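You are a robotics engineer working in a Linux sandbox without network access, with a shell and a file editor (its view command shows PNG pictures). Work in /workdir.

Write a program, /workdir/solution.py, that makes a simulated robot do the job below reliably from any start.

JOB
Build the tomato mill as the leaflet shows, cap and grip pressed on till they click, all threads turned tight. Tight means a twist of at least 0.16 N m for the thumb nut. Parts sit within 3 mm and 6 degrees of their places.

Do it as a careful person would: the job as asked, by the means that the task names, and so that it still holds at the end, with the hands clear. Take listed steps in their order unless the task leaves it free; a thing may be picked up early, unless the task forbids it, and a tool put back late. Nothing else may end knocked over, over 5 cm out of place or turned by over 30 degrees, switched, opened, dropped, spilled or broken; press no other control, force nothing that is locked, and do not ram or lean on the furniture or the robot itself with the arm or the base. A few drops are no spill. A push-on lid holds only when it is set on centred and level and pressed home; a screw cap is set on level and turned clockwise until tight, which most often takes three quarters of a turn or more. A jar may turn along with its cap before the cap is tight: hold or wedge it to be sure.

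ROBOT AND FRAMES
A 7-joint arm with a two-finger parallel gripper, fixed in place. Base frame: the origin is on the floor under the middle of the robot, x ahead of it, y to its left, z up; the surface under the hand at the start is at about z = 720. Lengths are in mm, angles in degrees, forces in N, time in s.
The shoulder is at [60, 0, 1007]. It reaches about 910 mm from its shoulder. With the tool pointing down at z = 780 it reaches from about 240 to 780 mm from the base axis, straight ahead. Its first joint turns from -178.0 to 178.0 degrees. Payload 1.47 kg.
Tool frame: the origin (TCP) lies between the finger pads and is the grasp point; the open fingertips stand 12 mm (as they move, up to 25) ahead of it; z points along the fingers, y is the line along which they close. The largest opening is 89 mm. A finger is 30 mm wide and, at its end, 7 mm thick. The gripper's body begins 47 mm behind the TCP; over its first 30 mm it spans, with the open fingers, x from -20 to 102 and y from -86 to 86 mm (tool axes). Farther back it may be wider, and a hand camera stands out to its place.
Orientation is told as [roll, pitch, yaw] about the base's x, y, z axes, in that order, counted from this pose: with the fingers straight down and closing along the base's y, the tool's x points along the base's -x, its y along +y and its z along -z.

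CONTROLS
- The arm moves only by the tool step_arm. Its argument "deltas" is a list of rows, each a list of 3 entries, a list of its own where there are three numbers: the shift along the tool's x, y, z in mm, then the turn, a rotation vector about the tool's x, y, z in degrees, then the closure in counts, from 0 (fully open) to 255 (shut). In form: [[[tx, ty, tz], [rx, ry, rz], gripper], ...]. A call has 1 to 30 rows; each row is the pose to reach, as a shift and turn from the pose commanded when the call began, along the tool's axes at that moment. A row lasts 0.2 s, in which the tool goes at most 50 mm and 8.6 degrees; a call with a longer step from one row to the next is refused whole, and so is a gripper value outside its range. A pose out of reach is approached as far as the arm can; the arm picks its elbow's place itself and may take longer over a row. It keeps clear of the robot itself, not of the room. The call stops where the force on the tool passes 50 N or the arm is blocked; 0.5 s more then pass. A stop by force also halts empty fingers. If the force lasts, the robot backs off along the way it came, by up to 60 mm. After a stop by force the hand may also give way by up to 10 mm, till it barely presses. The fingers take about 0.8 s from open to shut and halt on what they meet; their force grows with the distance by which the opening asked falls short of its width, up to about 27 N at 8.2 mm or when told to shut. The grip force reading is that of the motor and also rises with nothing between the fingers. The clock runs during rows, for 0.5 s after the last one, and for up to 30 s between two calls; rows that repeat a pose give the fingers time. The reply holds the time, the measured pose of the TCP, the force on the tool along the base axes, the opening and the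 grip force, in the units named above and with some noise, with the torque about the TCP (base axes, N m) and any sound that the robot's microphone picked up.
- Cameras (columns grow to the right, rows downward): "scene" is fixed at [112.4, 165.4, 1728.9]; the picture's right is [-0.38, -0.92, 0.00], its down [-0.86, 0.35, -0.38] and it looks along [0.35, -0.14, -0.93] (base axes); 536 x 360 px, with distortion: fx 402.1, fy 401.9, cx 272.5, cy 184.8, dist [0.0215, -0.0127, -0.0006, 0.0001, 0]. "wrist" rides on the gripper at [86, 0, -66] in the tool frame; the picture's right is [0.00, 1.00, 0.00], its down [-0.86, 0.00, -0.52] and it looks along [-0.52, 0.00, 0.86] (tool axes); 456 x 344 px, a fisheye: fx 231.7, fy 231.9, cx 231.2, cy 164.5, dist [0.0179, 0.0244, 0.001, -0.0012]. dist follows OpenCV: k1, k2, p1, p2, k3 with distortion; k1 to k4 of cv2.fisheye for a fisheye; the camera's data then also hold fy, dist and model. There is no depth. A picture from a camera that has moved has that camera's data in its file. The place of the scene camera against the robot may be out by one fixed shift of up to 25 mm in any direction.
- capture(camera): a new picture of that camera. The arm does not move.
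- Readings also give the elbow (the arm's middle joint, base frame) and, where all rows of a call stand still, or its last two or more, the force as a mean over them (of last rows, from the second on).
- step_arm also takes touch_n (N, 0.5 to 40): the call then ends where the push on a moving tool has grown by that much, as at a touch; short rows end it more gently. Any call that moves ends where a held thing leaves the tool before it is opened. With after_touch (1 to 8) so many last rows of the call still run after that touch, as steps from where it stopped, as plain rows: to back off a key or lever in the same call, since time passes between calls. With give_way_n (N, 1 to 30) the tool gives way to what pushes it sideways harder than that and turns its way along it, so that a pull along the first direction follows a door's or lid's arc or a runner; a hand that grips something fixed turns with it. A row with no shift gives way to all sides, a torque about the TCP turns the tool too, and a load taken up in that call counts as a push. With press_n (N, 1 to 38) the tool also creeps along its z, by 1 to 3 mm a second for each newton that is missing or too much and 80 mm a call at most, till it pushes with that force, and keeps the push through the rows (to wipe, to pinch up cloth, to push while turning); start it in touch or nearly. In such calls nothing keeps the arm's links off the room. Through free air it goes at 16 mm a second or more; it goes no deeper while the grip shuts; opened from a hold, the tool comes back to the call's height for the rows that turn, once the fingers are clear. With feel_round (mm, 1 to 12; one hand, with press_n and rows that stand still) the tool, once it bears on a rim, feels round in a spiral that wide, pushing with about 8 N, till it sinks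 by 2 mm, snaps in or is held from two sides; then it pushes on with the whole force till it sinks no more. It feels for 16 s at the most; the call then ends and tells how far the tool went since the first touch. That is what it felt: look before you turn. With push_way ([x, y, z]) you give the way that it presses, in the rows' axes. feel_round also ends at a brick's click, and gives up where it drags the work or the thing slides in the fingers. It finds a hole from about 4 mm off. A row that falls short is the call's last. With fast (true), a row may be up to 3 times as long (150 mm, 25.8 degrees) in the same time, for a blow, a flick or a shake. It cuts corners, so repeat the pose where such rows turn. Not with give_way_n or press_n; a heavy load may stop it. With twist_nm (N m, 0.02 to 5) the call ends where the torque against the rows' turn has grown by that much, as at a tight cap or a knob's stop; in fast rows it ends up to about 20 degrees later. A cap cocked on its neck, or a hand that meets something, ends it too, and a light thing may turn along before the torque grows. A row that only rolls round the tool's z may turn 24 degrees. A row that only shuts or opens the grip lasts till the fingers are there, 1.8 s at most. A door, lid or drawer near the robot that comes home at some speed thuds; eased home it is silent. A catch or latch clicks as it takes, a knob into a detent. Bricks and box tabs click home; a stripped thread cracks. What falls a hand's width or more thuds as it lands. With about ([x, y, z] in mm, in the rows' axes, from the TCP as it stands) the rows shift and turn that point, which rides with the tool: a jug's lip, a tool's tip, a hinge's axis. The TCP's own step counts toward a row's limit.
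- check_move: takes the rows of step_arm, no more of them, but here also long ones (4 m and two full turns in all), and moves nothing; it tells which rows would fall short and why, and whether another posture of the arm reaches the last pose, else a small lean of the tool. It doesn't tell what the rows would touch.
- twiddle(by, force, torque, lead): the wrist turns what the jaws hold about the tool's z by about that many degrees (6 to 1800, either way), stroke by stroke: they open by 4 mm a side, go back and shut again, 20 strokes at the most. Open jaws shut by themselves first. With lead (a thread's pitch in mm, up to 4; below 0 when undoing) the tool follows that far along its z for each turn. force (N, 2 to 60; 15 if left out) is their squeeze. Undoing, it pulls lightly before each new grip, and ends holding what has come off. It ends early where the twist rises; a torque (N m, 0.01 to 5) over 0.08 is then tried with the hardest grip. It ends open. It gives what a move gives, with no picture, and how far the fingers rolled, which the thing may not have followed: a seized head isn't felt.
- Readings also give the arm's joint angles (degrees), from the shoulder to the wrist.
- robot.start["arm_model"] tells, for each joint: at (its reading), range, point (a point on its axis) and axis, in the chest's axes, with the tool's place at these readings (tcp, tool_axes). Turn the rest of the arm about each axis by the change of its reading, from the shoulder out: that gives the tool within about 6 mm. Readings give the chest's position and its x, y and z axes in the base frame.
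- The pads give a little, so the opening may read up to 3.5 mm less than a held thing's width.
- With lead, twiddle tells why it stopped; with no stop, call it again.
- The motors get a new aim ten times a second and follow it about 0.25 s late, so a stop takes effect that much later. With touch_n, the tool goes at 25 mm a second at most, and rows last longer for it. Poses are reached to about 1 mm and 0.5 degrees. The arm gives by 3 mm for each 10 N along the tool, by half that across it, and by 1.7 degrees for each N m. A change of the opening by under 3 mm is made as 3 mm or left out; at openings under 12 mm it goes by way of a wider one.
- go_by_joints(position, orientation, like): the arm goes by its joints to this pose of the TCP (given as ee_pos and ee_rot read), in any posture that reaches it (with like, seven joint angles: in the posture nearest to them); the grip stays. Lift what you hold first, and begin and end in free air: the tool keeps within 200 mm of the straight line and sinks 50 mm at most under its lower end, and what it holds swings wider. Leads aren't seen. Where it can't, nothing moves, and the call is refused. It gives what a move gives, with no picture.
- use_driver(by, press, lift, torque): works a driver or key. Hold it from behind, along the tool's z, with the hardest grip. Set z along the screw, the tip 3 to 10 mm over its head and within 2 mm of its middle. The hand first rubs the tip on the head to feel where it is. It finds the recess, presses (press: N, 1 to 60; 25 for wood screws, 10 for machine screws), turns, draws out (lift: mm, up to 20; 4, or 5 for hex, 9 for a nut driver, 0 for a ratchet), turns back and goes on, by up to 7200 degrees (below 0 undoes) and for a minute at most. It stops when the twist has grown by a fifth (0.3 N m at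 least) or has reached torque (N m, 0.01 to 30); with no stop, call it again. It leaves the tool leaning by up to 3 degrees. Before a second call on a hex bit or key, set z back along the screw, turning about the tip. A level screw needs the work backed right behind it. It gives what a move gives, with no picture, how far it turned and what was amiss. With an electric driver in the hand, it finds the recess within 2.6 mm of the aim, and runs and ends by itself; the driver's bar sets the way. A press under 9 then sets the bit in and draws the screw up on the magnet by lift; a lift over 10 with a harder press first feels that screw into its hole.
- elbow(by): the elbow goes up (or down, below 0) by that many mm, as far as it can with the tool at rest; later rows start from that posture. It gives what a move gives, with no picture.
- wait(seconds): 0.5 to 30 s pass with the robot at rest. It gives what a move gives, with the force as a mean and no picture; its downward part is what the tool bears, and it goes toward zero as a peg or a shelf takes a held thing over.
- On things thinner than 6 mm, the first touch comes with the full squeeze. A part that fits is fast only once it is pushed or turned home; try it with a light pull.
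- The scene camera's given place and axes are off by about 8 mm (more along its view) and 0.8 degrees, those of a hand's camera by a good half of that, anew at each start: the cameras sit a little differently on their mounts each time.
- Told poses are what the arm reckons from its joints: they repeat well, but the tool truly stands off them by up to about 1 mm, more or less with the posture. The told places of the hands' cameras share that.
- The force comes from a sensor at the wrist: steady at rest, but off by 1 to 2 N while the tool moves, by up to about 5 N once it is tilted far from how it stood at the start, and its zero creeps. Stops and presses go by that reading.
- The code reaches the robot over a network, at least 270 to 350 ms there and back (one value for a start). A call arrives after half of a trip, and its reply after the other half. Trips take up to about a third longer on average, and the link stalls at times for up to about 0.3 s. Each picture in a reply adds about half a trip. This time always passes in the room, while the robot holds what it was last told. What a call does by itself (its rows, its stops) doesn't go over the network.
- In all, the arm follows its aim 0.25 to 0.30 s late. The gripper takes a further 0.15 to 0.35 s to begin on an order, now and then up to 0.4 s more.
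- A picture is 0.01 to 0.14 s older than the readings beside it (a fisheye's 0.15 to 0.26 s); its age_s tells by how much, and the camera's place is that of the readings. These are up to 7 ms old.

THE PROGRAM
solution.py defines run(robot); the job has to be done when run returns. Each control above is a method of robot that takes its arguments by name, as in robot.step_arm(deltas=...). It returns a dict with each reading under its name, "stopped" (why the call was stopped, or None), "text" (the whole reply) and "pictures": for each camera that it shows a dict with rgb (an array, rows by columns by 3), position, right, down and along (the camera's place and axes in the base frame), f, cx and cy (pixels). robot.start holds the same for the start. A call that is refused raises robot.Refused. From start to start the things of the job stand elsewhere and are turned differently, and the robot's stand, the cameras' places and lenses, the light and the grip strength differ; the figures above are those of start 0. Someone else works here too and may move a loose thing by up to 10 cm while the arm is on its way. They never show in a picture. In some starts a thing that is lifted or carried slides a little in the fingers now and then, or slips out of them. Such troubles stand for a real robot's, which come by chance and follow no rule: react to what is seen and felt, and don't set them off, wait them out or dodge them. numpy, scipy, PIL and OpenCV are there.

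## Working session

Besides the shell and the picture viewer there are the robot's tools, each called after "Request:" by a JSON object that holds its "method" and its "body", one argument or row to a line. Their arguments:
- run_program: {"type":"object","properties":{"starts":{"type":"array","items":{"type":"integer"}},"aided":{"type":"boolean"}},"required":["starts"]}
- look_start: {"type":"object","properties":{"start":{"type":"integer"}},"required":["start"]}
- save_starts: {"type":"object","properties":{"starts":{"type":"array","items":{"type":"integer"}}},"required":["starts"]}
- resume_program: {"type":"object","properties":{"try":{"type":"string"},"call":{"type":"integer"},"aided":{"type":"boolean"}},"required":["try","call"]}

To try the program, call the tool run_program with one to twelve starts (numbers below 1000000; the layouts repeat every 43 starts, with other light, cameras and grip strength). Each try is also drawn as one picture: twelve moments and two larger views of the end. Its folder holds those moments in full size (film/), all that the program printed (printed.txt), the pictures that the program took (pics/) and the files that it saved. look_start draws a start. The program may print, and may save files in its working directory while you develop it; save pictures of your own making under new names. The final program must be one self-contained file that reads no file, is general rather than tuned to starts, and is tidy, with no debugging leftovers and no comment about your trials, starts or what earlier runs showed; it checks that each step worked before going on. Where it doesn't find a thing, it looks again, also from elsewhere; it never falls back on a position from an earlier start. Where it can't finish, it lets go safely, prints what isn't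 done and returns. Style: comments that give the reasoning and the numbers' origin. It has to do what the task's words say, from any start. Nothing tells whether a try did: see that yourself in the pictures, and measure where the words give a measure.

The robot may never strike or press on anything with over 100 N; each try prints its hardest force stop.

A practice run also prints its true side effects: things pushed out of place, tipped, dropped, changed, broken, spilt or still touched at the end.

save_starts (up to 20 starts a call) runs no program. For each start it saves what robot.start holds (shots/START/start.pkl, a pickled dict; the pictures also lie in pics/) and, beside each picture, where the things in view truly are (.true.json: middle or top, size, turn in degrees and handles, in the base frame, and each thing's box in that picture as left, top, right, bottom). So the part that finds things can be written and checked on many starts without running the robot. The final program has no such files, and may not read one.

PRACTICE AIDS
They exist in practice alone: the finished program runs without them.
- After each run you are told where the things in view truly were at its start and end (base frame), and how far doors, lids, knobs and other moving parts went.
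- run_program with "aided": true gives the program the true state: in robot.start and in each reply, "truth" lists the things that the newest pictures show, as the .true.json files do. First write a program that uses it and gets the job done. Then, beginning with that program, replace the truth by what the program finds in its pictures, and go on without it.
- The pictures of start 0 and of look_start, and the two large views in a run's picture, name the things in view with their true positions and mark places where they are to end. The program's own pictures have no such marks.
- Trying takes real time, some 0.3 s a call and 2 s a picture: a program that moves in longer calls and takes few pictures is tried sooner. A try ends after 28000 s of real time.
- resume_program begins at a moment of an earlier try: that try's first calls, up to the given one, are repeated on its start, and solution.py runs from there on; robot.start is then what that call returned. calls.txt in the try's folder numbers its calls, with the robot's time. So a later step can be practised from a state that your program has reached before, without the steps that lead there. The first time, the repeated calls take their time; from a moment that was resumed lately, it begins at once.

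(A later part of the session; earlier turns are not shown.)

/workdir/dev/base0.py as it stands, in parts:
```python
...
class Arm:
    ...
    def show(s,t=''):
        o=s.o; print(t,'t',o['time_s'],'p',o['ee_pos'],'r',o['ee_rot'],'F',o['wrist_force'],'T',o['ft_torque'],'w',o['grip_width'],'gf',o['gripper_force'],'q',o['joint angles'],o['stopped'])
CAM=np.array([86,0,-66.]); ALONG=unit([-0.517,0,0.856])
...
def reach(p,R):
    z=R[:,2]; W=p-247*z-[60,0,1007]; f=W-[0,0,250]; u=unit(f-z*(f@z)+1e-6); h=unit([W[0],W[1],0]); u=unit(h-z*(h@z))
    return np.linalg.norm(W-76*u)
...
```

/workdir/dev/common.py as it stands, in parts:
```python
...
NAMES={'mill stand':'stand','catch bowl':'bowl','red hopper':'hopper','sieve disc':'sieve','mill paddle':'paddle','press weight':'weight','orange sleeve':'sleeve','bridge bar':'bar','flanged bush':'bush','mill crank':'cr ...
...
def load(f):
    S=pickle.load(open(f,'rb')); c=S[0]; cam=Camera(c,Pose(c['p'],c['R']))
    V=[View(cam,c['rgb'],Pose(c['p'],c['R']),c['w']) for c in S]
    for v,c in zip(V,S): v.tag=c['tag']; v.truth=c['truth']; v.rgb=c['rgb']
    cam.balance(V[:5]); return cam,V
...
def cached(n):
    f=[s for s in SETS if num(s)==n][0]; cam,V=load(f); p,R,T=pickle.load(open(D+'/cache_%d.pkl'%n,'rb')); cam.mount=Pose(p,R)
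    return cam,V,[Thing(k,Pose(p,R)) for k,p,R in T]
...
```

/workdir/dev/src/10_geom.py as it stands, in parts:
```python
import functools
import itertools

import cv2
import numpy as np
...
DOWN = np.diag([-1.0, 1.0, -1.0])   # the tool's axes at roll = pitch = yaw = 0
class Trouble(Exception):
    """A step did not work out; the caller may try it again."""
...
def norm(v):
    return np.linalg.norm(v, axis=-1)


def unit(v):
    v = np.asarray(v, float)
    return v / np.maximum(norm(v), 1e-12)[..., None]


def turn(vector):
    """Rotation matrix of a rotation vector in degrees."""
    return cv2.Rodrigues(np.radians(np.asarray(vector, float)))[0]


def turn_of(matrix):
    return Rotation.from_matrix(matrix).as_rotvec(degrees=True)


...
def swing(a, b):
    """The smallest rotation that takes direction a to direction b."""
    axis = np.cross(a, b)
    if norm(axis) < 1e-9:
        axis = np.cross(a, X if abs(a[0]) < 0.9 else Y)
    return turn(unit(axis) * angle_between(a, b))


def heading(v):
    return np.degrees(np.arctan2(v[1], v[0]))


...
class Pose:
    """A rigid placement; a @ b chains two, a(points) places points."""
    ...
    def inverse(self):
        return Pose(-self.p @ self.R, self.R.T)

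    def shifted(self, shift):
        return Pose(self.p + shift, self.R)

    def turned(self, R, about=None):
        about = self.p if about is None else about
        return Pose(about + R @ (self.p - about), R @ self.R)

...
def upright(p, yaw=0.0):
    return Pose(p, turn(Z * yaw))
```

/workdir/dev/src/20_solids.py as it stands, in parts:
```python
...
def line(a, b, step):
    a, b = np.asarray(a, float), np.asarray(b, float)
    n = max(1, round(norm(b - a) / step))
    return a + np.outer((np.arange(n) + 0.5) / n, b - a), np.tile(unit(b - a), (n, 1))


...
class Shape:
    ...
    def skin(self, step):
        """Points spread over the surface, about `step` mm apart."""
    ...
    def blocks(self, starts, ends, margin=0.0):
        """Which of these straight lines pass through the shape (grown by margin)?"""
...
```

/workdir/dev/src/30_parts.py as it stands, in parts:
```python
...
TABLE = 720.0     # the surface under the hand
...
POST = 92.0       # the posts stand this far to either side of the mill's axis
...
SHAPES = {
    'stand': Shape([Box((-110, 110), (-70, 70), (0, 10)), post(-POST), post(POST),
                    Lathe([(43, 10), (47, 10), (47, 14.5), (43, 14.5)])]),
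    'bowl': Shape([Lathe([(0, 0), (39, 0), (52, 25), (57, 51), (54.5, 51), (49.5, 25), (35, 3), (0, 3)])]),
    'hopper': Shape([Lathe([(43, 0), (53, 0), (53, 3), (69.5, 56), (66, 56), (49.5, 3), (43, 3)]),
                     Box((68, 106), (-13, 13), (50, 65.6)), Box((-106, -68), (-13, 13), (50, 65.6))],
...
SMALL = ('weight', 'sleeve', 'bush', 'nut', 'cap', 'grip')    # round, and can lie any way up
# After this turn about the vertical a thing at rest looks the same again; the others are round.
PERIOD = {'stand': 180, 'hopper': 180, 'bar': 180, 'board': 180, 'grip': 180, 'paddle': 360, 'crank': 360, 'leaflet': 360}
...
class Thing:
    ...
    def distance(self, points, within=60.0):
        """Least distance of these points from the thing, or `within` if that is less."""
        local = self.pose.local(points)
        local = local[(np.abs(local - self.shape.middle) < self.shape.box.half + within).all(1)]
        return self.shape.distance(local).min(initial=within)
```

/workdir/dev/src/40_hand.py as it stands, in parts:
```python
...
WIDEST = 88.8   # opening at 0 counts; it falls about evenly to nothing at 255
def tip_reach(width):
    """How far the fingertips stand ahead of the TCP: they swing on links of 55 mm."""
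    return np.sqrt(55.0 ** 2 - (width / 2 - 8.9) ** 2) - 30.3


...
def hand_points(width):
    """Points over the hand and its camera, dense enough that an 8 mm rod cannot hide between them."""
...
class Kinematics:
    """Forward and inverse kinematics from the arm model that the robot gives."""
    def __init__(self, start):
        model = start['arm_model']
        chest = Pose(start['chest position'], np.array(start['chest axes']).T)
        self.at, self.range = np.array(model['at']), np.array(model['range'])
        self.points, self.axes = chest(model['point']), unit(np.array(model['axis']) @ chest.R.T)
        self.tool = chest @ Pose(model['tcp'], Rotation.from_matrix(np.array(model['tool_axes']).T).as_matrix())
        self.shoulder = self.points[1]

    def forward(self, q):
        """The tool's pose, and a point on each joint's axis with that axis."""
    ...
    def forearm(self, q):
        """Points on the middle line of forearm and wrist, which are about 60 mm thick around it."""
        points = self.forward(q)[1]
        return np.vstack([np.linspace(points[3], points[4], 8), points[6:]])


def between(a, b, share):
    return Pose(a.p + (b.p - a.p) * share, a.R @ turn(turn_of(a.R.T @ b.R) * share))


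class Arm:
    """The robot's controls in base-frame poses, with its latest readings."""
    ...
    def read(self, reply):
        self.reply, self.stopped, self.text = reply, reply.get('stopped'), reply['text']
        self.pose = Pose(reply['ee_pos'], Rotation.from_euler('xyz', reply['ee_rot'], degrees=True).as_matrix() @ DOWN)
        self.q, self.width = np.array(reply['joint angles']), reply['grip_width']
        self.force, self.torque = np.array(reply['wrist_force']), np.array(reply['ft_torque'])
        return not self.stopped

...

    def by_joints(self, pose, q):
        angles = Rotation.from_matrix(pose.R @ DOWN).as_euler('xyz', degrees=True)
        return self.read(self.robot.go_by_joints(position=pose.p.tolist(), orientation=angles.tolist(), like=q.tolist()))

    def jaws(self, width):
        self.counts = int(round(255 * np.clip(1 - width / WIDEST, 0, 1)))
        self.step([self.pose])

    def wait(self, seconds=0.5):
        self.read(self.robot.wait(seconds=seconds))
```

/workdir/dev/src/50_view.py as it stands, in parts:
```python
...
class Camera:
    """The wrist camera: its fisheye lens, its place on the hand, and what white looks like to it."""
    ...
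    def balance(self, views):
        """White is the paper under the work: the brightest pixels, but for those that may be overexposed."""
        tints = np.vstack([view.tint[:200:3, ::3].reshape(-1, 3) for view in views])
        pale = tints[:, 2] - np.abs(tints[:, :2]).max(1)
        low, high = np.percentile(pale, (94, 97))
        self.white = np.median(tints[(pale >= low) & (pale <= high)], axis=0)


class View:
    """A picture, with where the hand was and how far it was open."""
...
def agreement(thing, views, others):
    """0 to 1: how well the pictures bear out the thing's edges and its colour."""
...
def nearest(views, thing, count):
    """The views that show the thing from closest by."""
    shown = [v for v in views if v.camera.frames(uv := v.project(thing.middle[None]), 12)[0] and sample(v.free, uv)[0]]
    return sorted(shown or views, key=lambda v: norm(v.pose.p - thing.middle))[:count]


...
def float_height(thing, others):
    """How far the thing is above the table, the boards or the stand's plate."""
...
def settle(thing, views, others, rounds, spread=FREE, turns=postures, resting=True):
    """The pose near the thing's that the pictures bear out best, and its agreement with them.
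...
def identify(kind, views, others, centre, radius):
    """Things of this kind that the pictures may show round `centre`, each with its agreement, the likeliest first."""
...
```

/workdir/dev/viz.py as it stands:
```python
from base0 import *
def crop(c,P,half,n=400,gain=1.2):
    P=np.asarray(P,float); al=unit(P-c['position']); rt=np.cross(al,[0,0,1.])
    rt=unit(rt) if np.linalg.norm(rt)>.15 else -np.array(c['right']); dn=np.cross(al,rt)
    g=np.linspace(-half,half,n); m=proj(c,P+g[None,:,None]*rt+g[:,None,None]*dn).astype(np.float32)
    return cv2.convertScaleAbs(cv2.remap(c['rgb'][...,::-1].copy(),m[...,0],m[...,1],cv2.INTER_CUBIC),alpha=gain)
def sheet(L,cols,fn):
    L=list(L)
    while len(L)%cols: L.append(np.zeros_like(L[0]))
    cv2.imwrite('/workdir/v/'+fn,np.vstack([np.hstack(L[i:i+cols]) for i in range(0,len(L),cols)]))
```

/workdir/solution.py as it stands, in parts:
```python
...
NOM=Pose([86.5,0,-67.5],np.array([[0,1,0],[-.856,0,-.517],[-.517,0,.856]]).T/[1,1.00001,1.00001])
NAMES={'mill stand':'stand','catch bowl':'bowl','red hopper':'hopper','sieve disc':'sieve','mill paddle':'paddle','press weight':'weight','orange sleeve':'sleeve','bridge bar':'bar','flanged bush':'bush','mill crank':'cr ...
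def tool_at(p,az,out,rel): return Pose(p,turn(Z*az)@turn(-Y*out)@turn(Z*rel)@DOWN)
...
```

```bash
cd /workdir/dev && cat > src/60_grasp.py <<'E'
# ---------------------------------------------------------------- grasps

class Hold(NamedTuple):
    tool: Pose      # the TCP in the part's frame
    width: float    # of the part between the pads
    lean: float     # of the fingers against the part's axis
    cost: float


def sites(kind):
    """Where the pads may meet a part, each as (frame, width, half height of the contact).

    The frame's y is the line of closing and its z runs down the contact.
    """
    def across(width, bottom, top, x=0.0, spin=0):
        return Pose((x, 0, (bottom + top) / 2), turn(Z * spin) @ DOWN), width, (top - bottom) / 2

    def wall(radius, z, slope, spins):
        frames = [Pose((0, radius, z), turn(-X * slope) @ DOWN @ turn(Z * flip)) for flip in (0, 180)]
        return [(upright((0, 0, 0), spin) @ frame, 5, 10) for spin in spins for frame in frames]

    return {'bowl': wall(53.8, 41, 11, [0]), 'hopper': wall(64.6, 46, 17.3, [0, -20, 20, -40, 40]),
            'sieve': [across(12, 5, 22.5)], 'paddle': [across(10, 72, 101, 0, a) for a in range(0, 360, 15)],
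            'weight': [across(40, 0, 16)], 'sleeve': [across(20, 0, 20)], 'bush': [across(26, 10, 20)],
            'bar': [across(30, 0, 10, x) for x in (0, -30, 30)], 'nut': [across(28, 4, 15)],
            'crank': [across(20, 0, 12.4, 0, a) for a in (0, 180)] + [across(78, 0, 8.2, 29, a) for a in (90, 270)],
            'cap': [across(19, 0, 12.8)], 'grip': [across(22, 10, 35)]}[kind]


@functools.cache
def holds(kind):
    """Ways to hold a part, the best first: fingers along its axis, much of it between the pads, and centred."""
    found = []
    leans = range(-135, 136, 15) if kind in SMALL + ('crank',) else range(-45, 46, 15)
    for (frame, width, half), lean, side, depth in itertools.product(
            sites(kind), leans, (0, -6, 6, -11, 11), (-2, 0.5, 3, 5.5, 8, 11, 15)):
        R = turn(Y * lean)      # the contact's middle lies `depth` behind the fingertips and `side` off their middle
        contact = np.outer(np.linspace(-half, half, 21), Z) @ R + (side, 0, -depth)
        covered = 2 * half * np.mean((np.abs(contact[:, 0]) <= 14) & (contact[:, 2] <= -0.5))
        if covered >= 4.5:
            tool = frame @ Pose(R @ (-side, 0, depth - tip_reach(width)), R)
            cost = abs(lean) / 15 + 12 / covered + abs(side) / 15 + abs(frame.p[0]) / 20 + abs(depth - half) / 20
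            found.append(Hold(tool, width, lean, cost + (kind == 'hopper') * abs(frame.p[0]) / 40))
    return sorted(found, key=lambda hold: hold.cost)


def alike(kind, pose):
    """All the poses in which the part looks and fits the same."""
    period = 15 if kind not in PERIOD or kind == 'grip' else PERIOD[kind]
    middle = SHAPES[kind].middle
    poses = [pose @ upright((0, 0, 0), a) for a in range(0, 360, period)]
    return poses + [p @ Pose().turned(turn(X * 180), middle) for p in poses if kind in REVERSIBLE]


def room(tool, width, things, tips_only=False):
    """The hand's spare distance from the table and from these things, up to 10 mm; below 0 is too close.

    It needs 1.5 mm at the fingertips and more farther back, where errors of angle count too.
    """
    local = hand_points(round(width))
    if tips_only:
        local = local[local[:, 2] > tip_reach(width) - 1]
    points, needed = tool(local), 1.5 + 0.04 * np.maximum(norm(local[:, ::2]) - 30, 0)
    spare = min((points[:, 2] - TABLE - needed).min(), 10.0)
    for thing in things:
        if spare >= 0 and norm(thing.middle - tool.p) < thing.shape.radius + (70 if tips_only else 310):
            inner = thing.pose.local(points)
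            near = (np.abs(inner - thing.shape.middle) < thing.shape.box.half + 22).all(1)
            spare = (thing.shape.distance(inner[near]) - needed[near]).min(initial=spare)
    return spare


def backed(tool, distance):
    return tool.shifted(-tool.axis * distance)


class Plan(NamedTuple):
    hold: Hold
    pick: Pose      # the tool as it takes the part
    opening: float
    goal: Pose      # the part where it is set down


STAND_OFF = 50.0    # from this far back the hand has its last look before it takes a part


class Planner:
    """Finds poses of the hand that the arm can reach and in which it touches nothing it should not."""

    def __init__(self, kinematics):
        self.kinematics = kinematics

    def ease(self, tools):
        """How comfortably the arm reaches all these poses, from 0 down; None if it does not."""
        q, ease = None, 0.0
        for tool in tools:
            q = self.kinematics.inverse(tool, q)
            if q is None or abs(q[6]) > 160:
                return None
            # Least comfortable: the elbow nearly straight, the wrist straight or much twisted, the hand rolled far.
            ease = min(ease, -max(50 - q[3], 0) / 10 - max(25 - abs(q[5]), 0) / 8 - abs(q[4]) / 60 - abs(q[6]) / 120)
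        return ease

    def rate(self, tool, width, opening, rise, things):
        """How good a place this is to take or leave a part that goes `rise` mm straight up; None if none."""
        if room(tool, width, things, True) < 0 or (spare := room(tool, opening, things)) < 0:
            return None
        ease = self.ease([tool, tool.shifted(Z * rise), backed(tool, STAND_OFF)])
        if ease is None:
            return None
        way = [(backed(tool, d), opening) for d in (10, 22, 35, STAND_OFF)]
        way += [(tool.shifted(Z * h), width) for h in np.linspace(0, rise, 4)]
        for pose, gap in way:
            if (spare := min(spare, room(pose, gap, things))) < 0:
                return None
        return ease + min(spare, 6) / 3

    def place(self, thing, tool, width, goals, rise, others):
        """The best of the goals for a part that is held by `tool`, or None."""
        rated = [(self.rate(goal @ tool, width, width + 8, rise, others), goal) for goal in goals]
        return max((pair for pair in rated if pair[0] is not None), key=lambda pair: pair[0], default=(0, None))[1]

    def plan(self, thing, goals, rise, others, allowed=lambda hold: True):
        """The best hold with which the part can be both taken where it lies and set down at one of the goals."""
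        itself, starts = [Thing(thing.kind, Pose(Z * 2 * TABLE))], alike(thing.kind, thing.pose)
        for hold in filter(allowed, holds(thing.kind)):
            alone, around = itself[0].pose @ hold.tool, None
            for opening in np.minimum(max(hold.width, 10) + np.array([15, 8]), WIDEST):
                rated = [(self.rate(start @ hold.tool, hold.width, opening, 45, others), start) for start in starts]
                rated = [pair for pair in rated if pair[0] is not None]
                if rated and all(room(backed(alone, d), opening, itself) > -0.5 for d in (0, 15, 30)):
                    around = max(rated, key=lambda pair: pair[0])[1]
                    break
            if around and (goal := self.place(thing, hold.tool, hold.width, goals, rise, others)):
                return Plan(hold, around @ hold.tool, opening, goal)
        return None

    def viewpoints(self, camera, thing, distance, others, count=2):
        """Poses from which the camera sees the thing from close by, from sides well apart."""
        outward, found = turn(Z * heading(thing.middle - self.kinematics.shoulder)), []
        for farther, lean in itertools.product((0, 40, 80, 130), (0, 15, 30, 42)):
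            for roll in range(30, 331, 30):
                tool = backed(Pose(thing.middle, outward @ turn(-Y * lean) @ turn(Z * roll) @ DOWN), distance + farther)
                eye = (tool @ camera.mount).p
                hidden = any(t.shape.blocks(t.pose.local([thing.middle + 8 * Z]), t.pose.local(eye), 4)[0] for t in others)
                if not hidden and room(tool, WIDEST, others + [thing]) >= 10 and self.ease([tool]) is not None:
                    found.append((roll, tool))
            sets = [s for s in itertools.combinations(found, count) if (np.diff([roll for roll, _ in s]) >= 60).all()]
            if sets:
                best = min(sets, key=lambda s: np.abs([r for r, _ in s] - 180 - 60 * np.arange(1 - count, count, 2)).sum())
                return [tool for _, tool in best]
            found = []
        raise Trouble(f'no place from which to see the {thing.kind}')
E
cat > src/70_work.py <<'E'
# ---------------------------------------------------------------- moving and looking

class Worker:
    """The arm and its camera, with what they know of the table."""

    def __init__(self, robot):
        self.robot, self.arm = robot, Arm(robot)
        self.camera = Camera(robot.start['pictures']['wrist'], self.arm.pose)
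        self.kinematics = self.arm.kinematics
        self.planner = Planner(self.kinematics)
        self.things, self.mill = [], []     # all that is known; those of it that are built in
        self.held = self.in_hand = None     # the part between the fingers; its pose in the tool frame

    def but(self, *things):
        return [t for t in self.things if t not in things]

    def look(self):
        if self.held:
            self.held.pose = self.arm.pose @ self.in_hand
        return View(self.camera, self.robot.capture(camera='wrist')['pictures']['wrist']['rgb'], self.arm.pose, self.arm.width)

    def clear(self, tool, q=None, margin=0.0):
        """Are the hand, what it holds and (given the joints) the forearm clear of everything?"""
        others = self.but(self.held)
        if room(tool, self.arm.width, others) < margin:
            return False
        for points, gap in ((self.held and (tool @ self.in_hand)(self.held.shape.skin(5)), margin + 2),
                            (None if q is None else self.kinematics.forearm(q), 70)):
            if points is not None and min([points[:, 2].min() - TABLE] + [t.distance(points, gap) for t in others]) < gap:
                return False
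        return True

    def straight(self, a, b, q):
        """The joints after a straight move from a to b; None if it is out of reach or not clear."""
        steps = int(max(norm(b.p - a.p) / 12, norm(turn_of(a.R.T @ b.R)) / 6)) + 1
        for share in np.linspace(0, 1, steps + 1)[1:]:
            tool = between(a, b, share)
            q = self.kinematics.inverse(tool, q)
            if q is None or not self.clear(tool, q, -1.0):
                return None
        return q

    def raised(self, tool, height):
        """The pose lifted to this height, and drawn in towards the shoulder as far as reach demands."""
        tool = tool.shifted(Z * max(height - tool.p[2], 0))
        for _ in range(25):
            if (q := self.kinematics.inverse(tool)) is not None:
                return tool, q
            out = (tool.p - self.kinematics.shoulder) * [1, 1, 0]
            tool = tool.shifted(unit(out) * (-15 if norm(out) > 450 else 15))
        return tool, None

    def go(self, goal):
        """Through free air to the goal: up as far as needed, over by the joints, and down."""
        arm, target = self.arm, self.kinematics.inverse(goal)
        if target is None:
            raise Trouble('out of reach')
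        if np.abs(target - arm.q).max() < 25 and self.straight(arm.pose, goal, target) is not None:
            return self.check(arm.line(goal))
        for height in (0, 840, 880, 920, 960, 1000, 1040, 1080, 1120):
            (a, first), (b, last) = self.raised(arm.pose, height), self.raised(goal, height)
            if first is None or last is None:
                continue
            way = np.linspace(first, last, int(np.abs(last - first) @ [1, 1, 1, 1, 0.5, 0.5, 0.25] / 2) + 2)
            if (all(self.clear(self.kinematics.forward(q)[0], q, 7.0) for q in way)
                    and self.straight(arm.pose, a, first) is not None and self.straight(b, goal, last) is not None):
                break
        else:
            raise Trouble('no clear way')
        if norm(a.p - arm.pose.p) > 1:
            self.check(arm.line(a))
        # Pieces of up to 60 degrees keep the joints' own way close to the one that was checked.
        pieces = int(np.abs((last - arm.q) * [1, 1, 1, 1, 1, 1, 0.4]).max() / 60) + 1
        for q in np.linspace(arm.q, last, pieces + 1)[1:-1]:
            self.check(arm.by_joints(self.kinematics.forward(q)[0], q))
        self.check(arm.by_joints(b, last))
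        if norm(goal.p - b.p) > 1:
            self.check(arm.line(goal))

    def check(self, went):
        if not went:
            raise Trouble(f'a move was stopped: {self.arm.stopped}')

    def overview(self, azimuth, radius=470, height=1150):
        """A look down on the table in this direction from the shoulder; the hand leans out of the picture."""
        outward = turn(Z * azimuth)
        tool = Pose(R=outward @ turn(-Y * 33) @ turn(Z * 180) @ DOWN)
        self.go(tool.shifted(self.kinematics.shoulder * [1, 1, 0] + outward[:, 0] * radius + Z * height - tool(self.camera.mount.p)))
        return self.look()

    def look_at(self, thing, distance, count=2):
        tools = self.planner.viewpoints(self.camera, thing, distance, self.but(thing), count)
        if abs(self.kinematics.inverse(tools[-1])[6] - self.arm.q[6]) < abs(self.kinematics.inverse(tools[0])[6] - self.arm.q[6]):
            tools.reverse()
        views = []
        for tool in tools:
            self.go(tool)
            views.append(self.look())
        return views

    def survey(self):
        """Find the stand, calibrate the camera on it, and find everything else."""
        self.check(self.arm.line(self.arm.pose.shifted(Z * max(1060 - self.arm.pose.p[2], 0))))
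        azimuths = np.linspace(-40, 100, 5)
        if heading(self.arm.pose.p - self.kinematics.shoulder) > azimuths.mean():
            azimuths = azimuths[::-1]
        views = [self.overview(azimuth) for azimuth in azimuths]
        self.camera.balance(views)
        whole = self.kinematics.shoulder + turn(Z * 30) @ (400 * X), 800
        self.stand = stand = self.add('stand', views, *whole)
        self.mill.append(stand)
        close = self.look_at(stand, 170, 3)
        fit([[stand]], close + nearest(views, stand, 2), [], FLAT, (20, 14, 10, 7, 5, 3, 2, 1.5, 1.5), calibrate=True)
        views += close
        for kind in ['board', 'board', 'leaflet'] + FIND_ORDER:
            self.add(kind, views, *whole)

    def add(self, kind, views, centre, radius):
        found = identify(kind, views, self.things, centre, radius)
        if not found:
            raise Trouble(f'the {kind} is not to be seen')
        self.things.append(found[0][0])
        return found[0][0]

    def locate(self, thing):
        """Two close looks at a loose part tell how it lies."""
        views = self.look_at(thing, 55 + 0.7 * thing.shape.radius)
        best, score = settle(thing, views, self.things, 3)
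        thing.pose = best.pose
        self.rest(thing, views)
        for other in self.but(thing, *self.mill):
            if other.kind in FIND_ORDER and other.distance(thing.middle[None], 100) < 80:
                best, score = settle(other, views, self.things, 2)
                if score > 0.35:
                    other.pose = best.pose
                    self.rest(other, views)
        return views

    def rest(self, thing, views):
        """Pictures tell heights and small leans less well than the board on which a part lies."""
        others, axis = self.but(thing), thing.pose.axis
        if thing.kind in REVERSIBLE and axis[2] < 0:
            thing.pose = thing.pose @ Pose().turned(turn(X * 180), thing.shape.middle)
        before, score = thing.pose, agreement(thing, views, others)
        if before.tilt < (20 if thing.kind == 'crank' else 6):
            thing.pose = before.turned(swing(before.axis, Z), thing.middle)
            fit([[thing]], views, others, (5, 5, 5, 0.01, 0.01, 5), (3, 2, 1.5))
            if agreement(thing, views, others) < score - 0.06:
                thing.pose = before

    def rested(self, thing):
        afloat = float_height(thing, self.things)
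        return Thing(thing.kind, thing.pose.shifted(-Z * afloat * (abs(afloat) < 5)))


FIND_ORDER = ['hopper', 'bowl', 'paddle', 'sieve', 'bar', 'weight', 'sleeve', 'sleeve', 'nut', 'nut', 'cap', 'bush', 'crank', 'grip']
E
python - <<'E'
p='/workdir/dev/src/30_parts.py'; s=open(p).read()
s=s.replace("# After this turn","REVERSIBLE = ('weight', 'sleeve', 'bar')                      # the same either way up\n# After this turn")
open(p,'w').write(s)
p='/workdir/dev/src/10_geom.py'; s=open(p).read()
s=s.replace("import itertools\n","import itertools\nfrom typing import NamedTuple\n")
open(p,'w').write(s)
E
cat > src/80_build.py <<'E'
# ---------------------------------------------------------------- the leaflet's steps

class Step(NamedTuple):
    kind: str
    on: str         # the part that guides it
    place: tuple    # its origin in that part's frame
    entry: float    # this far above its place it first meets its guide


STEPS = [Step('bowl', 'stand', (0, 0, 10), 5), Step('hopper', 'stand', (0, 0, 67), 60),
         Step('sieve', 'hopper', (0, 0, 3), 12), Step('paddle', 'sieve', (0, 0, 3), 20),
         Step('weight', 'paddle', (0, 0, 26), 99),
         Step('sleeve', 'stand', (-POST, 0, 132.6), 44), Step('sleeve', 'stand', (POST, 0, 132.6), 44),
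         Step('bar', 'stand', (0, 0, 152.6), 45), Step('bush', 'paddle', (0, 0, 79.6), 45),
         Step('nut', 'stand', (-POST, 0, 162.6), 14), Step('nut', 'stand', (POST, 0, 162.6), 14),
         Step('crank', 'paddle', (0, 0, 101), 24), Step('cap', 'paddle', (0, 0, 115), 10),
         Step('grip', 'crank', (60, 0, 8.2), 25)]
E
cat > p1.py <<'E'
from common import *
K=Kinematics(pickle.load(open('../shots/0/start.pkl','rb'))); PL=Planner(K)
for n in map(int,sys.argv[1:]):
    cam,V,T=cached(n); st=T[0]; built={'stand':st}; out=[]
    for a,b in zip(V[8::2],V[9::2]):
        k=NAMES[a.tag[0]]; c=np.array(a.tag[1]); cand=[t for t in T if t.kind==k and norm(t.middle-c)<20]
        if cand and k!='paddle':
            best,sc=settle(cand[0],[a,b],T,2)
            if sc>.35: cand[0].pose=best.pose
    for t in T[4:]:
        if t.pose.tilt<8: t.pose=t.pose.turned(swing(t.pose.axis,Z),t.middle)
        t.pose=t.pose.shifted(-Z*float_height(t,T))
    done=[]
    for s in STEPS:
        th=[t for t in T if t.kind==s.kind and t not in done][0]; O=[t for t in T if t is not th]; t0=time.time()
        g=(st.pose if s.kind=='paddle' else built[s.on].pose); g=Pose(built[s.on].pose(s.place),g.R)
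        goals=[g@upright((0,0,0),a) for a in {'paddle':(0,180),'crank':(0,),'hopper':(0,180),'bar':(0,180)}.get(s.kind,range(0,360,15))]
        try: vp=PL.viewpoints(cam,th,55+.7*th.shape.radius,O)
        except Trouble as e: out.append(str(e))
        p=PL.plan(th,goals,s.entry+30,O,(lambda h:h.lean==0 and abs(h.tool.p[0])<.1) if s.kind=='nut' else lambda h:True)
        dt=time.time()-t0
        if p is None: out.append('%s(tilt %d) NONE %.0fs'%(s.kind,th.pose.tilt,dt))
        elif p.hold.lean or dt>3 or n==0: out.append('%s(%d) lean %d c%.1f %s%s'%(s.kind,th.pose.tilt,p.hold.lean,p.hold.cost,p.hold.tool.p.round() if n==0 else '',' %.0fs'%dt if dt>3 else ''))
        th.pose=p.goal if p else g; built[s.kind]=th; done.append(th)
    print(n,'; '.join(out),flush=True)
E
export OMP_NUM_THREADS=1; (timeout 500 python p1.py 0 2 4 5 10 14 15 19 > o1.txt 2>&1 & timeout 500 python p1.py 22 26 27 33 36 38 39 > o2.txt 2>&1; wait); cat o1.txt o2.txt
```

```text
Traceback (most recent call last):
  File "/workdir/dev/p1.py", line 18, in <module>
    try: vp=PL.viewpoints(cam,th,55+.7*th.shape.radius,O)
            ~~~~~~~~~~~~~^^^^^^^^^^^^^^^^^^^^^^^^^^^^^^^^
  File "/workdir/dev/src/60_grasp.py", line 150, in viewpoints
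    best = min(sets, key=lambda s: np.abs([r for r, _ in s] - 180 - 60 * np.arange(1 - count, count, 2)).sum())
  File "/workdir/dev/src/60_grasp.py", line 150, in <lambda>
    best = min(sets, key=lambda s: np.abs([r for r, _ in s] - 180 - 60 * np.arange(1 - count, count, 2)).sum())
                                          ~~~~~~~~~~~~~~~~~~^~~~~
TypeError: unsupported operand type(s) for -: 'list' and 'int'
Traceback (most recent call last):
  File "/workdir/dev/p1.py", line 18, in <module>
    try: vp=PL.viewpoints(cam,th,55+.7*th.shape.radius,O)
            ~~~~~~~~~~~~~^^^^^^^^^^^^^^^^^^^^^^^^^^^^^^^^
  File "/workdir/dev/src/60_grasp.py", line 150, in viewpoints
    best = min(sets, key=lambda s: np.abs([r for r, _ in s] - 180 - 60 * np.arange(1 - count, count, 2)).sum())
  File "/workdir/dev/src/60_grasp.py", line 150, in <lambda>
    best = min(sets, key=lambda s: np.abs([r for r, _ in s] - 180 - 60 * np.arange(1 - count, count, 2)).sum())
                                          ~~~~~~~~~~~~~~~~~~^~~~~
TypeError: unsupported operand type(s) for -: 'list' and 'int'
```

```bash
cd /workdir/dev && sed -i 's/np.abs(\[r for r, _ in s\] - 180 - 60 \* np.arange(1 - count, count, 2)).sum()/norm(180 + 60 * np.arange(1 - count, count, 2) - [r for r, _ in s])/' src/60_grasp.py
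export OMP_NUM_THREADS=1; (timeout 500 python p1.py 0 2 4 5 10 14 15 19 > o1.txt 2>&1 & timeout 500 python p1.py 22 26 27 33 36 38 39 > o2.txt 2>&1; wait); cat o1.txt o2.txt
```

```text
0 bowl(0) lean 0 c0.7 [ 0. 56. 54.]; hopper(0) lean 0 c0.7 [ 0. 69. 59.]; sieve(0) lean 0 c0.8 [ 0.  0. 30.]; paddle(0) lean 0 c0.4 [ 0.  0. 96.]; weight(0) lean -30 c4.1 [-1.  0. 31.] 32s; sleeve(0) lean 0 c0.8 [ 0.  0. 27.]; sleeve(90) lean -30 c4.5 [-20.   0.  23.]; bar(11) lean 0 c1.7 [ 0.  0. 26.]; bush(0) lean 0 c1.7 [ 0.  0. 37.] 4s; nut(0) lean 0 c1.1 [ 0.  0. 28.]; nut(12) lean 0 c1.1 [ 0.  0. 28.]; crank(0) lean 0 c1.5 [ 0.  0. 28.]; cap(11) lean 0 c1.6 [ 0.  0. 28.]; grip(89) lean 45 c4.7 [20.  0. 34.]
2 weight(0) lean -15 c3.5  30s; bar(0) lean -15 c3.4 ; bush(0) lean 0 c1.7  5s; grip(89) lean 60 c5.4 
4 weight(0) lean -30 c4.1  34s; sleeve(90) lean 105 c9.1  10s; sleeve(88) lean -30 c4.5 ; bush(0) lean 0 c1.7  5s; grip(88) lean -45 c4.7  4s
5 weight(0) lean -30 c4.1  34s; bush(0) lean 0 c1.7  5s; no place from which to see the nut; nut(tilt 18) NONE 0s; cap(87) lean -90 c8.2 ; grip(89) lean 60 c5.4 
10 sieve(0) lean -15 c2.1 ; weight(0) lean -30 c4.1  29s; sleeve(90) lean -75 c7.4  6s; bush(0) lean 0 c1.7  3s; nut(tilt 0) NONE 1s; cap(0) lean -15 c2.9 ; grip(115) lean -90 c6.8  4s
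14 weight(151) lean -30 c3.1  8s; bush(0) lean 0 c1.7  5s; nut(tilt 55) NONE 0s; grip(91) lean -30 c4.6 
15 weight(0) lean -30 c4.1  30s; bush(0) lean 0 c1.7  5s; nut(tilt 44) NONE 0s; cap(39) lean -30 c4.2 ; grip(89) lean -15 c2.4 
19 sieve(0) lean -15 c2.1 ; weight(0) lean -15 c3.5  28s; bush(0) lean 0 c1.7  3s; nut(tilt 44) NONE 0s; grip(90) lean -90 c7.5 
22 weight(0) lean -30 c4.1  29s; bush(0) lean 0 c1.7  5s; no place from which to see the nut; nut(tilt 43) NONE 0s; nut(tilt 37) NONE 0s; cap(tilt 178) NONE 6s; grip(89) lean -45 c5.0 
26 weight(0) lean 30 c4.2  8s; sleeve(0) lean -15 c2.3  4s; bush(0) lean 0 c1.7  5s; grip(71) lean -45 c4.3 
27 weight(153) lean -30 c3.0  10s; no place from which to see the sleeve; sleeve(tilt 0) NONE 12s; grip(89) lean -60 c5.2 
33 sieve(0) lean -15 c2.1 ; weight(0) lean -30 c4.1  33s; bush(0) lean 0 c1.7  3s; cap(88) lean -15 c3.2 ; grip(89) lean -30 c3.5 
36 sieve(10) lean 15 c2.1 ; weight(0) lean -15 c3.5  31s; crank(tilt 73) NONE 1s; grip(94) lean -90 c7.5  4s
38 weight(0) lean -30 c4.1  34s; bar(tilt 23) NONE 1s; bush(0) lean 0 c1.7  5s; grip(90) lean 60 c5.4 
39 sieve(0) lean -15 c2.1 ; weight(0) lean -30 c4.1  35s; bush(0) lean 0 c1.7  4s; nut(tilt 89) NONE 0s; grip(90) lean -45 c5.0 
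```

```bash
cd /workdir/dev && cat >> src/80_build.py <<'E'

HOVER = 28.0    # a part waits this far above its guide, so that the camera sees both


class Builder(Worker):
    """Takes the parts and puts them in their places."""

    def built(self, kind):
        return next(thing for thing in self.mill if thing.kind == kind)

    def goals(self, step):
        guide = self.built(step.on)
        axes = self.stand.pose.R if step.kind == 'paddle' else guide.pose.R
        period = {'paddle': 180, 'hopper': 180, 'bar': 180, 'crank': 360}.get(step.kind, 15)
        return [Pose(guide.pose(step.place), axes @ turn(Z * a)) for a in range(0, 360, period)]

    def take(self, thing, views, plan):
        arm = self.arm
        arm.jaws(plan.opening)
        self.go(backed(plan.pick, STAND_OFF))
        view, before = self.look(), self.rested(thing).pose
        if agreement(thing, [view], self.things) < 0.25:
            raise Trouble(f'the {thing.kind} is no longer where it was')
        fit([[thing]], views + [view], self.things, (3, 3, 3, 0.01, 0.01, 3), (4, 2, 1.5))
        thing.pose = self.rested(thing).pose
        pick = plan.pick.shifted(thing.middle - before(thing.shape.middle))
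        if thing.kind in PERIOD and thing.kind != 'grip':
            pick = thing.pose @ before.inverse() @ plan.pick
        self.check(arm.line(backed(pick, 30)))
        self.check(arm.line(pick, stride=3, touch_n=5))
        arm.reach(pick)
        arm.jaws(0)
        if not -4.5 < arm.width - plan.hold.width < 3 or arm.width < 1:
            raise Trouble(f'the fingers closed to {arm.width} mm on the {thing.kind}')
        missed = arm.pose.local(pick.p)
        self.held, self.in_hand = thing, plan.hold.tool.inverse().shifted(missed * [1, 0, 1])
        self.check(arm.line(arm.pose.shifted(Z * 45), stride=10))

    def aim(self, step, goal):
        """Hover over the place and see how part and mill truly stand; gives the tool's pose at the place."""
        for _ in range(3):
            goal = min(self.goals(step), key=lambda other: norm(turn_of(other.R.T @ goal.R)))
            tool = goal @ self.in_hand.inverse()
            self.go(tool.shifted(Z * (step.entry + HOVER)))
            view = self.look()
            self.see_in_hand(view)
            self.see_mill([view], step.on)
            goal = min(self.goals(step), key=lambda other: norm(turn_of(other.R.T @ goal.R)))
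            seen = goal @ self.in_hand.inverse()
            if norm(seen.p - tool.p) < 2 and norm(turn_of(seen.R.T @ tool.R)) < 1.5:
                break
        return seen, goal

    def see_in_hand(self, view):
        thing = self.held
        spread = (2, 1, 2, 0.5, 2, 0.5)
        fit([[thing]], [view], self.things, spread, (6, 4, 3, 2, 1.5), view.tool.R, view.tool(Z * 15))
        self.in_hand = view.tool.inverse() @ thing.pose

    def see_mill(self, views, guide):
        fit([self.mill], views, self.things, (3, 3, 0.5, 0.05, 0.05, 2), (6, 4, 3, 2, 1.5))
        if guide == 'paddle':
            paddle = self.built('paddle')
            fit([[paddle]], views, self.things, (0.2, 0.2, 0.05, 0.5, 0.5, 3), (3, 2, 1.5), about=paddle.pose.p)

    def lower(self, step, tool):
        arm = self.arm
        arm.line(tool.shifted(Z * (step.entry + 5)))
        arm.reach(tool.shifted(Z * (step.entry + 5)))
        arm.line(tool.shifted(-Z * 2), stride=1.6, touch_n=4)
        for _ in range(3):
            if arm.pose.p[2] - tool.p[2] < 2.5 or step.kind in ('nut', 'cap', 'grip'):
                break
            arm.step([arm.pose] * 2, press_n=8, feel_round=3, push_way=(-arm.pose.R[2]).tolist())
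            if arm.pose.p[2] - tool.p[2] > 2.5:
                arm.line(Pose([*arm.pose.p[:2], tool.p[2] - 2], arm.pose.R), stride=1.6, touch_n=4)

    def let_go(self):
        arm = self.arm
        self.held.pose = arm.pose @ self.in_hand
        self.held = None
        arm.jaws(arm.width + 10)
        self.check(arm.line(backed(arm.pose, STAND_OFF), stride=10))
        arm.jaws(WIDEST)

    def do(self, step):
        thing = min((t for t in self.but(*self.mill) if t.kind == step.kind), key=lambda t: t.pose.tilt)
        views = self.locate(thing)
        allowed = lambda hold: step.kind != 'nut' or norm(hold.tool.p[:2]) + abs(hold.lean) < 0.1
        plan = self.planner.plan(self.rested(thing), self.goals(step), step.entry + HOVER, self.but(thing), allowed)
        self.take(thing, views, plan)
        tool, goal = self.aim(step, plan.goal)
        self.lower(step, tool)
        if step.kind == 'nut':
            for _ in range(4):
                self.arm.read(self.robot.twiddle(by=1440, force=15, torque=0.25, lead=1.25))
                if self.arm.stopped or self.arm.pose.p[2] < tool.p[2] - 2:
                    break
        if step.kind in ('cap', 'grip'):
            self.arm.step([self.arm.pose] * 15, press_n=25, push_way=(-self.arm.pose.R[2]).tolist())
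        self.let_go()
        thing.pose = goal
        self.mill.append(thing)
        view = self.look()
        fit([self.mill[:-1]], [view], self.things, (3, 3, 0.5, 0.05, 0.05, 2), (6, 4, 3, 2, 1.5))
        fit([[thing]], [view], self.things, (1, 1, 0.3, 0.1, 0.1, 3), (4, 3, 2, 1.5))


def run(robot):
    builder = Builder(robot)
    builder.survey()
    for step in STEPS:
        builder.do(step)
E
python - <<'E'
p='/workdir/dev/src/40_hand.py'; s=open(p).read()
s=s.replace('''    def by_joints(self''','''    def reach(self, goal):
        """Take out what a move has left between the tool and its goal."""
        for _ in range(2):
            if norm(goal.p - self.pose.p) > 0.25 or norm(turn_of(self.pose.R.T @ goal.R)) > 0.2:
                self.step([goal] * 2)

    def by_joints(self''')
open(p,'w').write(s)
p='/workdir/dev/src/60_grasp.py'; s=open(p).read()
s=s.replace('''        ease = self.ease([tool, tool.shifted(Z * rise), backed(tool, STAND_OFF)])
        if ease is None:
            return None
''','''        ease = self.ease([tool, tool.shifted(Z * rise), backed(tool, STAND_OFF)])
        if ease is None:
            return None
''')
a=s.index("        for hold in filter(allowed"); b=s.index("    def viewpoints")
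s=s[:a]+'''        for hold in filter(allowed, holds(thing.kind)):
            if not (any(room(start @ hold.tool, hold.width, others, True) >= 0 for start in starts)
                    and any(room(goal @ hold.tool, hold.width, others) >= 0 for goal in goals[::max(len(goals) // 8, 1)])):
                continue
            for opening in np.minimum(max(hold.width, 10) + np.array([15, 8]), WIDEST):
                if all(room(backed(itself[0].pose @ hold.tool, d), opening, itself) > -0.5 for d in (0, 15, 30)):
                    start = self.best(hold.tool, hold.width, opening, starts, 45, others)
                    if start:
                        goal = self.best(hold.tool, hold.width, hold.width + 8, goals, rise, others)
                        if goal:
                            return Plan(hold, start @ hold.tool, opening, goal)
                        break
        return None

'''+s[b:]
a=s.index("    def place(self"); b=s.index("    def plan(self")
s=s[:a]+'''    def best(self, tool, width, opening, poses, rise, things):
        """The best of these poses for a part that is held by `tool`, or None."""
        rated = [(self.rate(pose @ tool, width, opening, rise, things), pose) for pose in poses]
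        return max((pair for pair in rated if pair[0] is not None), key=lambda pair: pair[0], default=(0, None))[1]

'''+s[b:]
open(p,'w').write(s)
E
cat > dbg.py <<'E'


# ======================= development harness =======================
import pickle, time, traceback, base64, zlib
LOG=open('log.txt','w'); SHOTS=[]; ST={'n':0,'b':None,'depth':0,'t':0}
NAMES={'mill stand':'stand','catch bowl':'bowl','red hopper':'hopper','sieve disc':'sieve','mill paddle':'paddle','press weight':'weight','orange sleeve':'sleeve','bridge bar':'bar','flanged bush':'bush','mill crank':'crank','thumb nut':'nut','red cap':'cap','wooden grip':'grip'}
np.set_printoptions(suppress=True,linewidth=200)
def log(*a): print(*a,file=LOG,flush=True)
def fm(v,n=1): return '['+' '.join('%.*f'%(n,x) for x in v)+']'
def state():
    b=ST['b']; return dict(things=[(t.kind,t.pose.p.copy(),t.pose.R.copy()) for t in b.things],mill=[b.things.index(t) for t in b.mill if t in b.things],held=b.things.index(b.held) if b.held else None,
        in_hand=(b.in_hand.p,b.in_hand.R) if b.held else None,mount=(b.camera.mount.p,b.camera.mount.R),white=b.camera.white,counts=b.arm.counts,n=ST['n'])
class Spy:
    def __init__(s,r): s.r=r; s.start=r.start; s.Refused=r.Refused
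    def __getattr__(s,name):
        def call(**kw):
            if SHOTS and 'after' not in SHOTS[-1]: SHOTS[-1]['after']=state()
            try: o=getattr(s.r,name)(**kw)
            except s.r.Refused as e: log('  REFUSED',name,e); raise
            ST['n']+=1; b=ST['b']
            if name=='capture':
                SHOTS.append(dict(rgb=o['pictures'][kw['camera']]['rgb'],p=b.arm.pose.p,R=b.arm.pose.R,w=b.arm.width,truth=o.get('truth'),before=state(),n=ST['n'])); log('  #%d picture %d'%(ST['n'],len(SHOTS)-1)); return o
            ST['t']=o['time_s']; opt={k:v for k,v in kw.items() if k not in('deltas','position','orientation','like','push_way')}
            txt=[l for l in o['text'].split('\n') if not l.startswith(('time_s','ee_','wrist_force','ft_torque','grip_width','gripper_force','joint angles','elbow','chest','truth'))]
            log('  #%d %.0fs %s%s'%(ST['n'],o['time_s'],name[:4],len(kw['deltas']) if 'deltas' in kw else ''),opt or '','p',fm(o['ee_pos']),'F',fm(o['wrist_force']),'T',fm(o['ft_torque'],2),'w',o['grip_width'],'STOP '+str(o['stopped']) if o['stopped'] else '',' | '.join(txt)[:300])
            return o
        return call
def wrapm(cls,name,after):
    f=getattr(cls,name)
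    def g(self,*a,**k):
        t0=time.process_time(); r=f(self,*a,**k); s=after(self,r,*a,**k)
        if s: log(name,s,'(%.1fs)'%(time.process_time()-t0))
        return r
    setattr(cls,name,g)
def tr(th):
    T=[t for s in SHOTS[-2:] for t in s['truth'] or [] if NAMES.get(t['name'])==th.kind]
    if not T: return ''
    t=min(T[::-1],key=lambda t:norm(t['centre']-th.middle)); return ' err %s true tilt %d yaw %d'%(fm(th.middle-t['centre']),t['tilt'],t['yaw'])
def sh(th): return '%s %s tilt %.1f yaw %.1f'%(th.kind,fm(th.middle),th.pose.tilt,th.pose.yaw)+tr(th)
def dump():
    b=ST['b']; c=b.camera
    pickle.dump(dict(shots=SHOTS,lens=dict(f=c.focal[0],fy=c.focal[1],cx=c.centre[0],cy=c.centre[1],dist=c.dist),marks=ST.get('marks'),start={k:v for k,v in b.robot.start.items()}),open('dump.pkl','wb'))
exec(HOOKS)
_Builder=Builder
class Builder(_Builder):
    def __init__(s,robot): ST['b']=s; _Builder.__init__(s,robot)
_run=run
def run(robot):
    try:
        if RESUME:
            R=pickle.loads(zlib.decompress(base64.b64decode(RESUME))); spy=Spy(robot); now=robot.start; spy.start=R['start']; b=Builder(spy); s=R['state']; ST['n']=s['n']
            b.things=[Thing(k,Pose(p,M)) for k,p,M in s['things']]; b.mill=[b.things[i] for i in s['mill']]; b.stand=b.mill[0]; b.camera.mount=Pose(*s['mount']); b.camera.white=s['white']; b.arm.counts=s['counts']
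            if s['held'] is not None: b.held=b.things[s['held']]; b.in_hand=Pose(*s['in_hand'])
            b.arm.wait(0.5); exec(AFTER,globals(),{'b':b})
        else: _run(Spy(robot))
    except Exception: log(traceback.format_exc()); print(traceback.format_exc()[-400:])
    finally: dump()
E
cat > hooks.py <<'E'
wrapm(Worker,'add',lambda s,r,*a,**k:sh(r))
wrapm(Worker,'locate',lambda s,r,t,*a,**k:sh(t)+' sc '+fm([agreement(t,[v],s.things) for v in r],2))
wrapm(Planner,'plan',lambda s,r,*a,**k:'lean %d cost %.1f tool %s open %.0f'%(r.hold.lean,r.hold.cost,fm(r.hold.tool.p),r.opening) if r else 'NONE')
def _ih(s,r,v,*a,**k):
    old=Pose(*SHOTS[-1]['before']['in_hand']); return 'd %s rot %s sc %.2f '%(fm(s.in_hand(s.held.shape.middle)-old(s.held.shape.middle),2),fm(turn_of(s.in_hand.R@old.R.T)),agreement(s.held,[v],s.things))+sh(s.held)
wrapm(Builder,'see_in_hand',_ih)
def _sm(s,r,v,g,*a,**k):
    old=SHOTS[-1]['before']['things']; t=s.built(g)
    return 'stand d %s sc %.2f; guide d %s sc %.2f '%(fm(s.stand.pose.p-old[s.things.index(s.stand)][1],2),agreement(s.stand,v,s.things),fm(t.pose.p-old[s.things.index(t)][1],2),agreement(t,v,s.things))+sh(t)
wrapm(Builder,'see_mill',_sm)
wrapm(Builder,'aim',lambda s,r,*a,**k:'tool seat '+fm(r[0].p))
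wrapm(Builder,'lower',lambda s,r,step,tool,*a,**k:'left '+fm(s.arm.pose.p-tool.p))
def _do(s,r,step,*a,**k):
    ST.setdefault('marks',[]).append(state()); t=s.mill[-1]
    return '=== call %d in stand %s sc %.2f '%(ST['n'],fm(s.stand.pose.local(t.pose.p)),agreement(t,[View(s.camera,SHOTS[-1]['rgb'],s.arm.pose,s.arm.width)],s.things))+sh(t)
wrapm(Builder,'do',_do)
wrapm(Worker,'survey',lambda s,r:ST.setdefault('marks',[]).append(state()) or '=== call %d'%ST['n'])
E
cat > mk.py <<'E'
"""mk.py [final | RUNDIR MARK 'code']"""
import glob,sys,pickle,base64,zlib
src=''.join(open(f).read() for f in sorted(glob.glob('/workdir/dev/src/*.py')))
if sys.argv[1:]!=['final']:
    R=A=''
    if len(sys.argv)>2:
        d=pickle.load(open('/workdir/runs/%s/dump.pkl'%sys.argv[1],'rb')); m=sys.argv[2]
        s=d['shots'][int(m[1:])]['after'] if m[0]=='p' else d['marks'][int(m)]
        R=base64.b64encode(zlib.compress(pickle.dumps(dict(start=d['start'],state=s)))).decode(); A=sys.argv[3]; print('resume at call',s['n'])
    src+='\nRESUME=%r\nAFTER=%r\nHOOKS=%r\n'%(R,A,open('/workdir/dev/hooks.py').read())+open('/workdir/dev/dbg.py').read()
open('/workdir/solution.py','w').write(src); compile(src,'s','exec')
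E
python mk.py
```

```text
(no output)
```

Request:
{"method": "run_program", "body": {
  "starts": [0,2],
  "aided": true
}}

```text
start 0: the program ran to its end; ended at 1174 s after 416 calls; force stops 0; side effects: none; picture: runs/011_start0/film.png
truly, at the start (base frame, mm): mill stand middle [476.0, 1.0, 808.0], turned -88.0 degrees; catch bowl middle [558.0, 201.0, 755.0], turned 176.0 degrees; red hopper middle [344.0, 305.0, 762.0], turned -165.0 degrees; sieve disc middle [539.0, 367.0, 741.0], turned -90.0 degrees; mill paddle middle [481.0, -390.0, 792.0], turned -3.0 degrees; press weight middle [501.0, -210.0, 738.0], turned 106.0 degrees; orange sleeve middle [428.0, -138.0, 729.0], turned -3.0 degrees; orange sleeve middle [445.0, -310.0, 740.0], turned 53.0 degrees; bridge bar middle [282.0, -265.0, 732.0], turned -99.0 degrees; flanged bush middle [400.0, -367.0, 740.0], turned -22.0 degrees; mill crank middle [568.0, -281.0, 747.0], turned -13.0 degrees; thumb nut middle [605.0, -171.0, 737.0], turned -168.0 degrees; thumb nut middle [494.0, -295.0, 737.0], turned -64.0 degrees; red cap middle [344.0, -346.0, 738.0], turned 161.0 degrees; wooden grip middle [382.0, -205.0, 741.0], turned 119.0 degrees; mill parts board middle [454.0, -295.0, 733.0], turned -90.0 degrees
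truly, at the end (base frame, mm): mill stand middle [476.0, 1.0, 808.0], turned -88.0 degrees; catch bowl middle [476.0, 1.0, 757.0], turned -141.0 degrees; red hopper middle [475.0, 0.0, 820.0], turned -88.0 degrees; sieve disc middle [474.0, -1.0, 802.0], turned -100.0 degrees; mill paddle middle [475.0, -1.0, 856.0], turned 127.0 degrees; press weight middle [474.0, -1.0, 836.0], turned 85.0 degrees; orange sleeve middle [473.0, 93.0, 863.0], turned -20.0 degrees; orange sleeve middle [480.0, -91.0, 863.0], turned 80.0 degrees; bridge bar middle [475.0, 0.0, 878.0], turned -88.0 degrees; flanged bush middle [475.0, 0.0, 884.0], turned 164.0 degrees; mill crank middle [472.0, 31.0, 919.0], turned 97.0 degrees; thumb nut middle [473.0, 93.0, 890.0], turned -110.0 degrees; thumb nut middle [562.0, -51.0, 734.0], turned -86.0 degrees; red cap middle [662.0, 300.0, 729.0], turned -127.0 degrees; wooden grip middle [297.0, 269.0, 741.0], turned -157.0 degrees; hopper board middle [440.0, 287.0, 725.0], turned -90.0 degrees

start 2: the program ran to its end; ended at 514 s after 197 calls; force stops 0; side effects: none; picture: runs/011_start2/film.png
truly, at the start (base frame, mm): mill stand middle [464.0, 88.0, 808.0], turned -114.0 degrees; catch bowl middle [607.0, 320.0, 755.0], turned -135.0 degrees; red hopper middle [427.0, 388.0, 762.0], turned -90.0 degrees; sieve disc middle [602.0, 467.0, 741.0], turned -90.0 degrees; mill paddle middle [483.0, -268.0, 793.0], turned 15.0 degrees; press weight middle [439.0, -181.0, 738.0], turned 23.0 degrees; orange sleeve middle [559.0, -272.0, 740.0], turned -48.0 degrees; orange sleeve middle [408.0, -114.0, 740.0], turned -101.0 degrees; bridge bar middle [295.0, -123.0, 735.0], turned 91.0 degrees; flanged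 bush middle [593.0, -160.0, 740.0], turned 44.0 degrees; mill crank middle [367.0, -241.0, 747.0], turned 72.0 degrees; thumb nut middle [591.0, -87.0, 737.0], turned 150.0 degrees; thumb nut middle [518.0, -150.0, 737.0], turned 138.0 degrees; red cap middle [449.0, -100.0, 738.0], turned -115.0 degrees; wooden grip middle [367.0, -107.0, 741.0], turned 67.0 degrees; mill parts board middle [449.0, -197.0, 733.0], turned -88.0 degrees
truly, at the end (base frame, mm): mill stand middle [463.0, 87.0, 808.0], turned -114.0 degrees; catch bowl middle [463.0, 85.0, 757.0], turned -137.0 degrees; red hopper middle [464.0, 88.0, 820.0], turned -115.0 degrees; sieve disc middle [464.0, 87.0, 802.0], turned -105.0 degrees; mill paddle middle [464.0, 87.0, 856.0], turned -82.0 degrees; press weight middle [464.0, 86.0, 836.0], turned 65.0 degrees; orange sleeve middle [425.0, 3.0, 863.0], turned -18.0 degrees; orange sleeve middle [480.0, -163.0, 740.0], turned -104.0 degrees; bridge bar middle [295.0, -123.0, 735.0], turned 91.0 degrees; flanged bush middle [593.0, -160.0, 740.0], turned 44.0 degrees; mill crank middle [367.0, -241.0, 747.0], turned 72.0 degrees; thumb nut middle [591.0, -87.0, 737.0], turned 150.0 degrees; thumb nut middle [518.0, -150.0, 737.0], turned 138.0 degrees; red cap middle [449.0, -100.0, 738.0], turned -115.0 degrees; wooden grip middle [367.0, -107.0, 741.0], turned 67.0 degrees; mill parts board middle [449.0, -197.0, 733.0], turned -88.0 degrees
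line 1255, in g
    t0=time.process_time(); r=f(self,*a,**k); s=after(self,r,*a,**k)
                              ~^^^^^^^^^^^^^
  File "solution.py", line 1198, in do
    self.take(thing, views, plan)
    ~~~~~~~~~^^^^^^^^^^^^^^^^^^^^
  File "solution.py", line 1130, in take
    raise Trouble(f'the {thing.kind} is no longer where it was')
<run_path>.Trouble: the sleeve is no longer where it was
```

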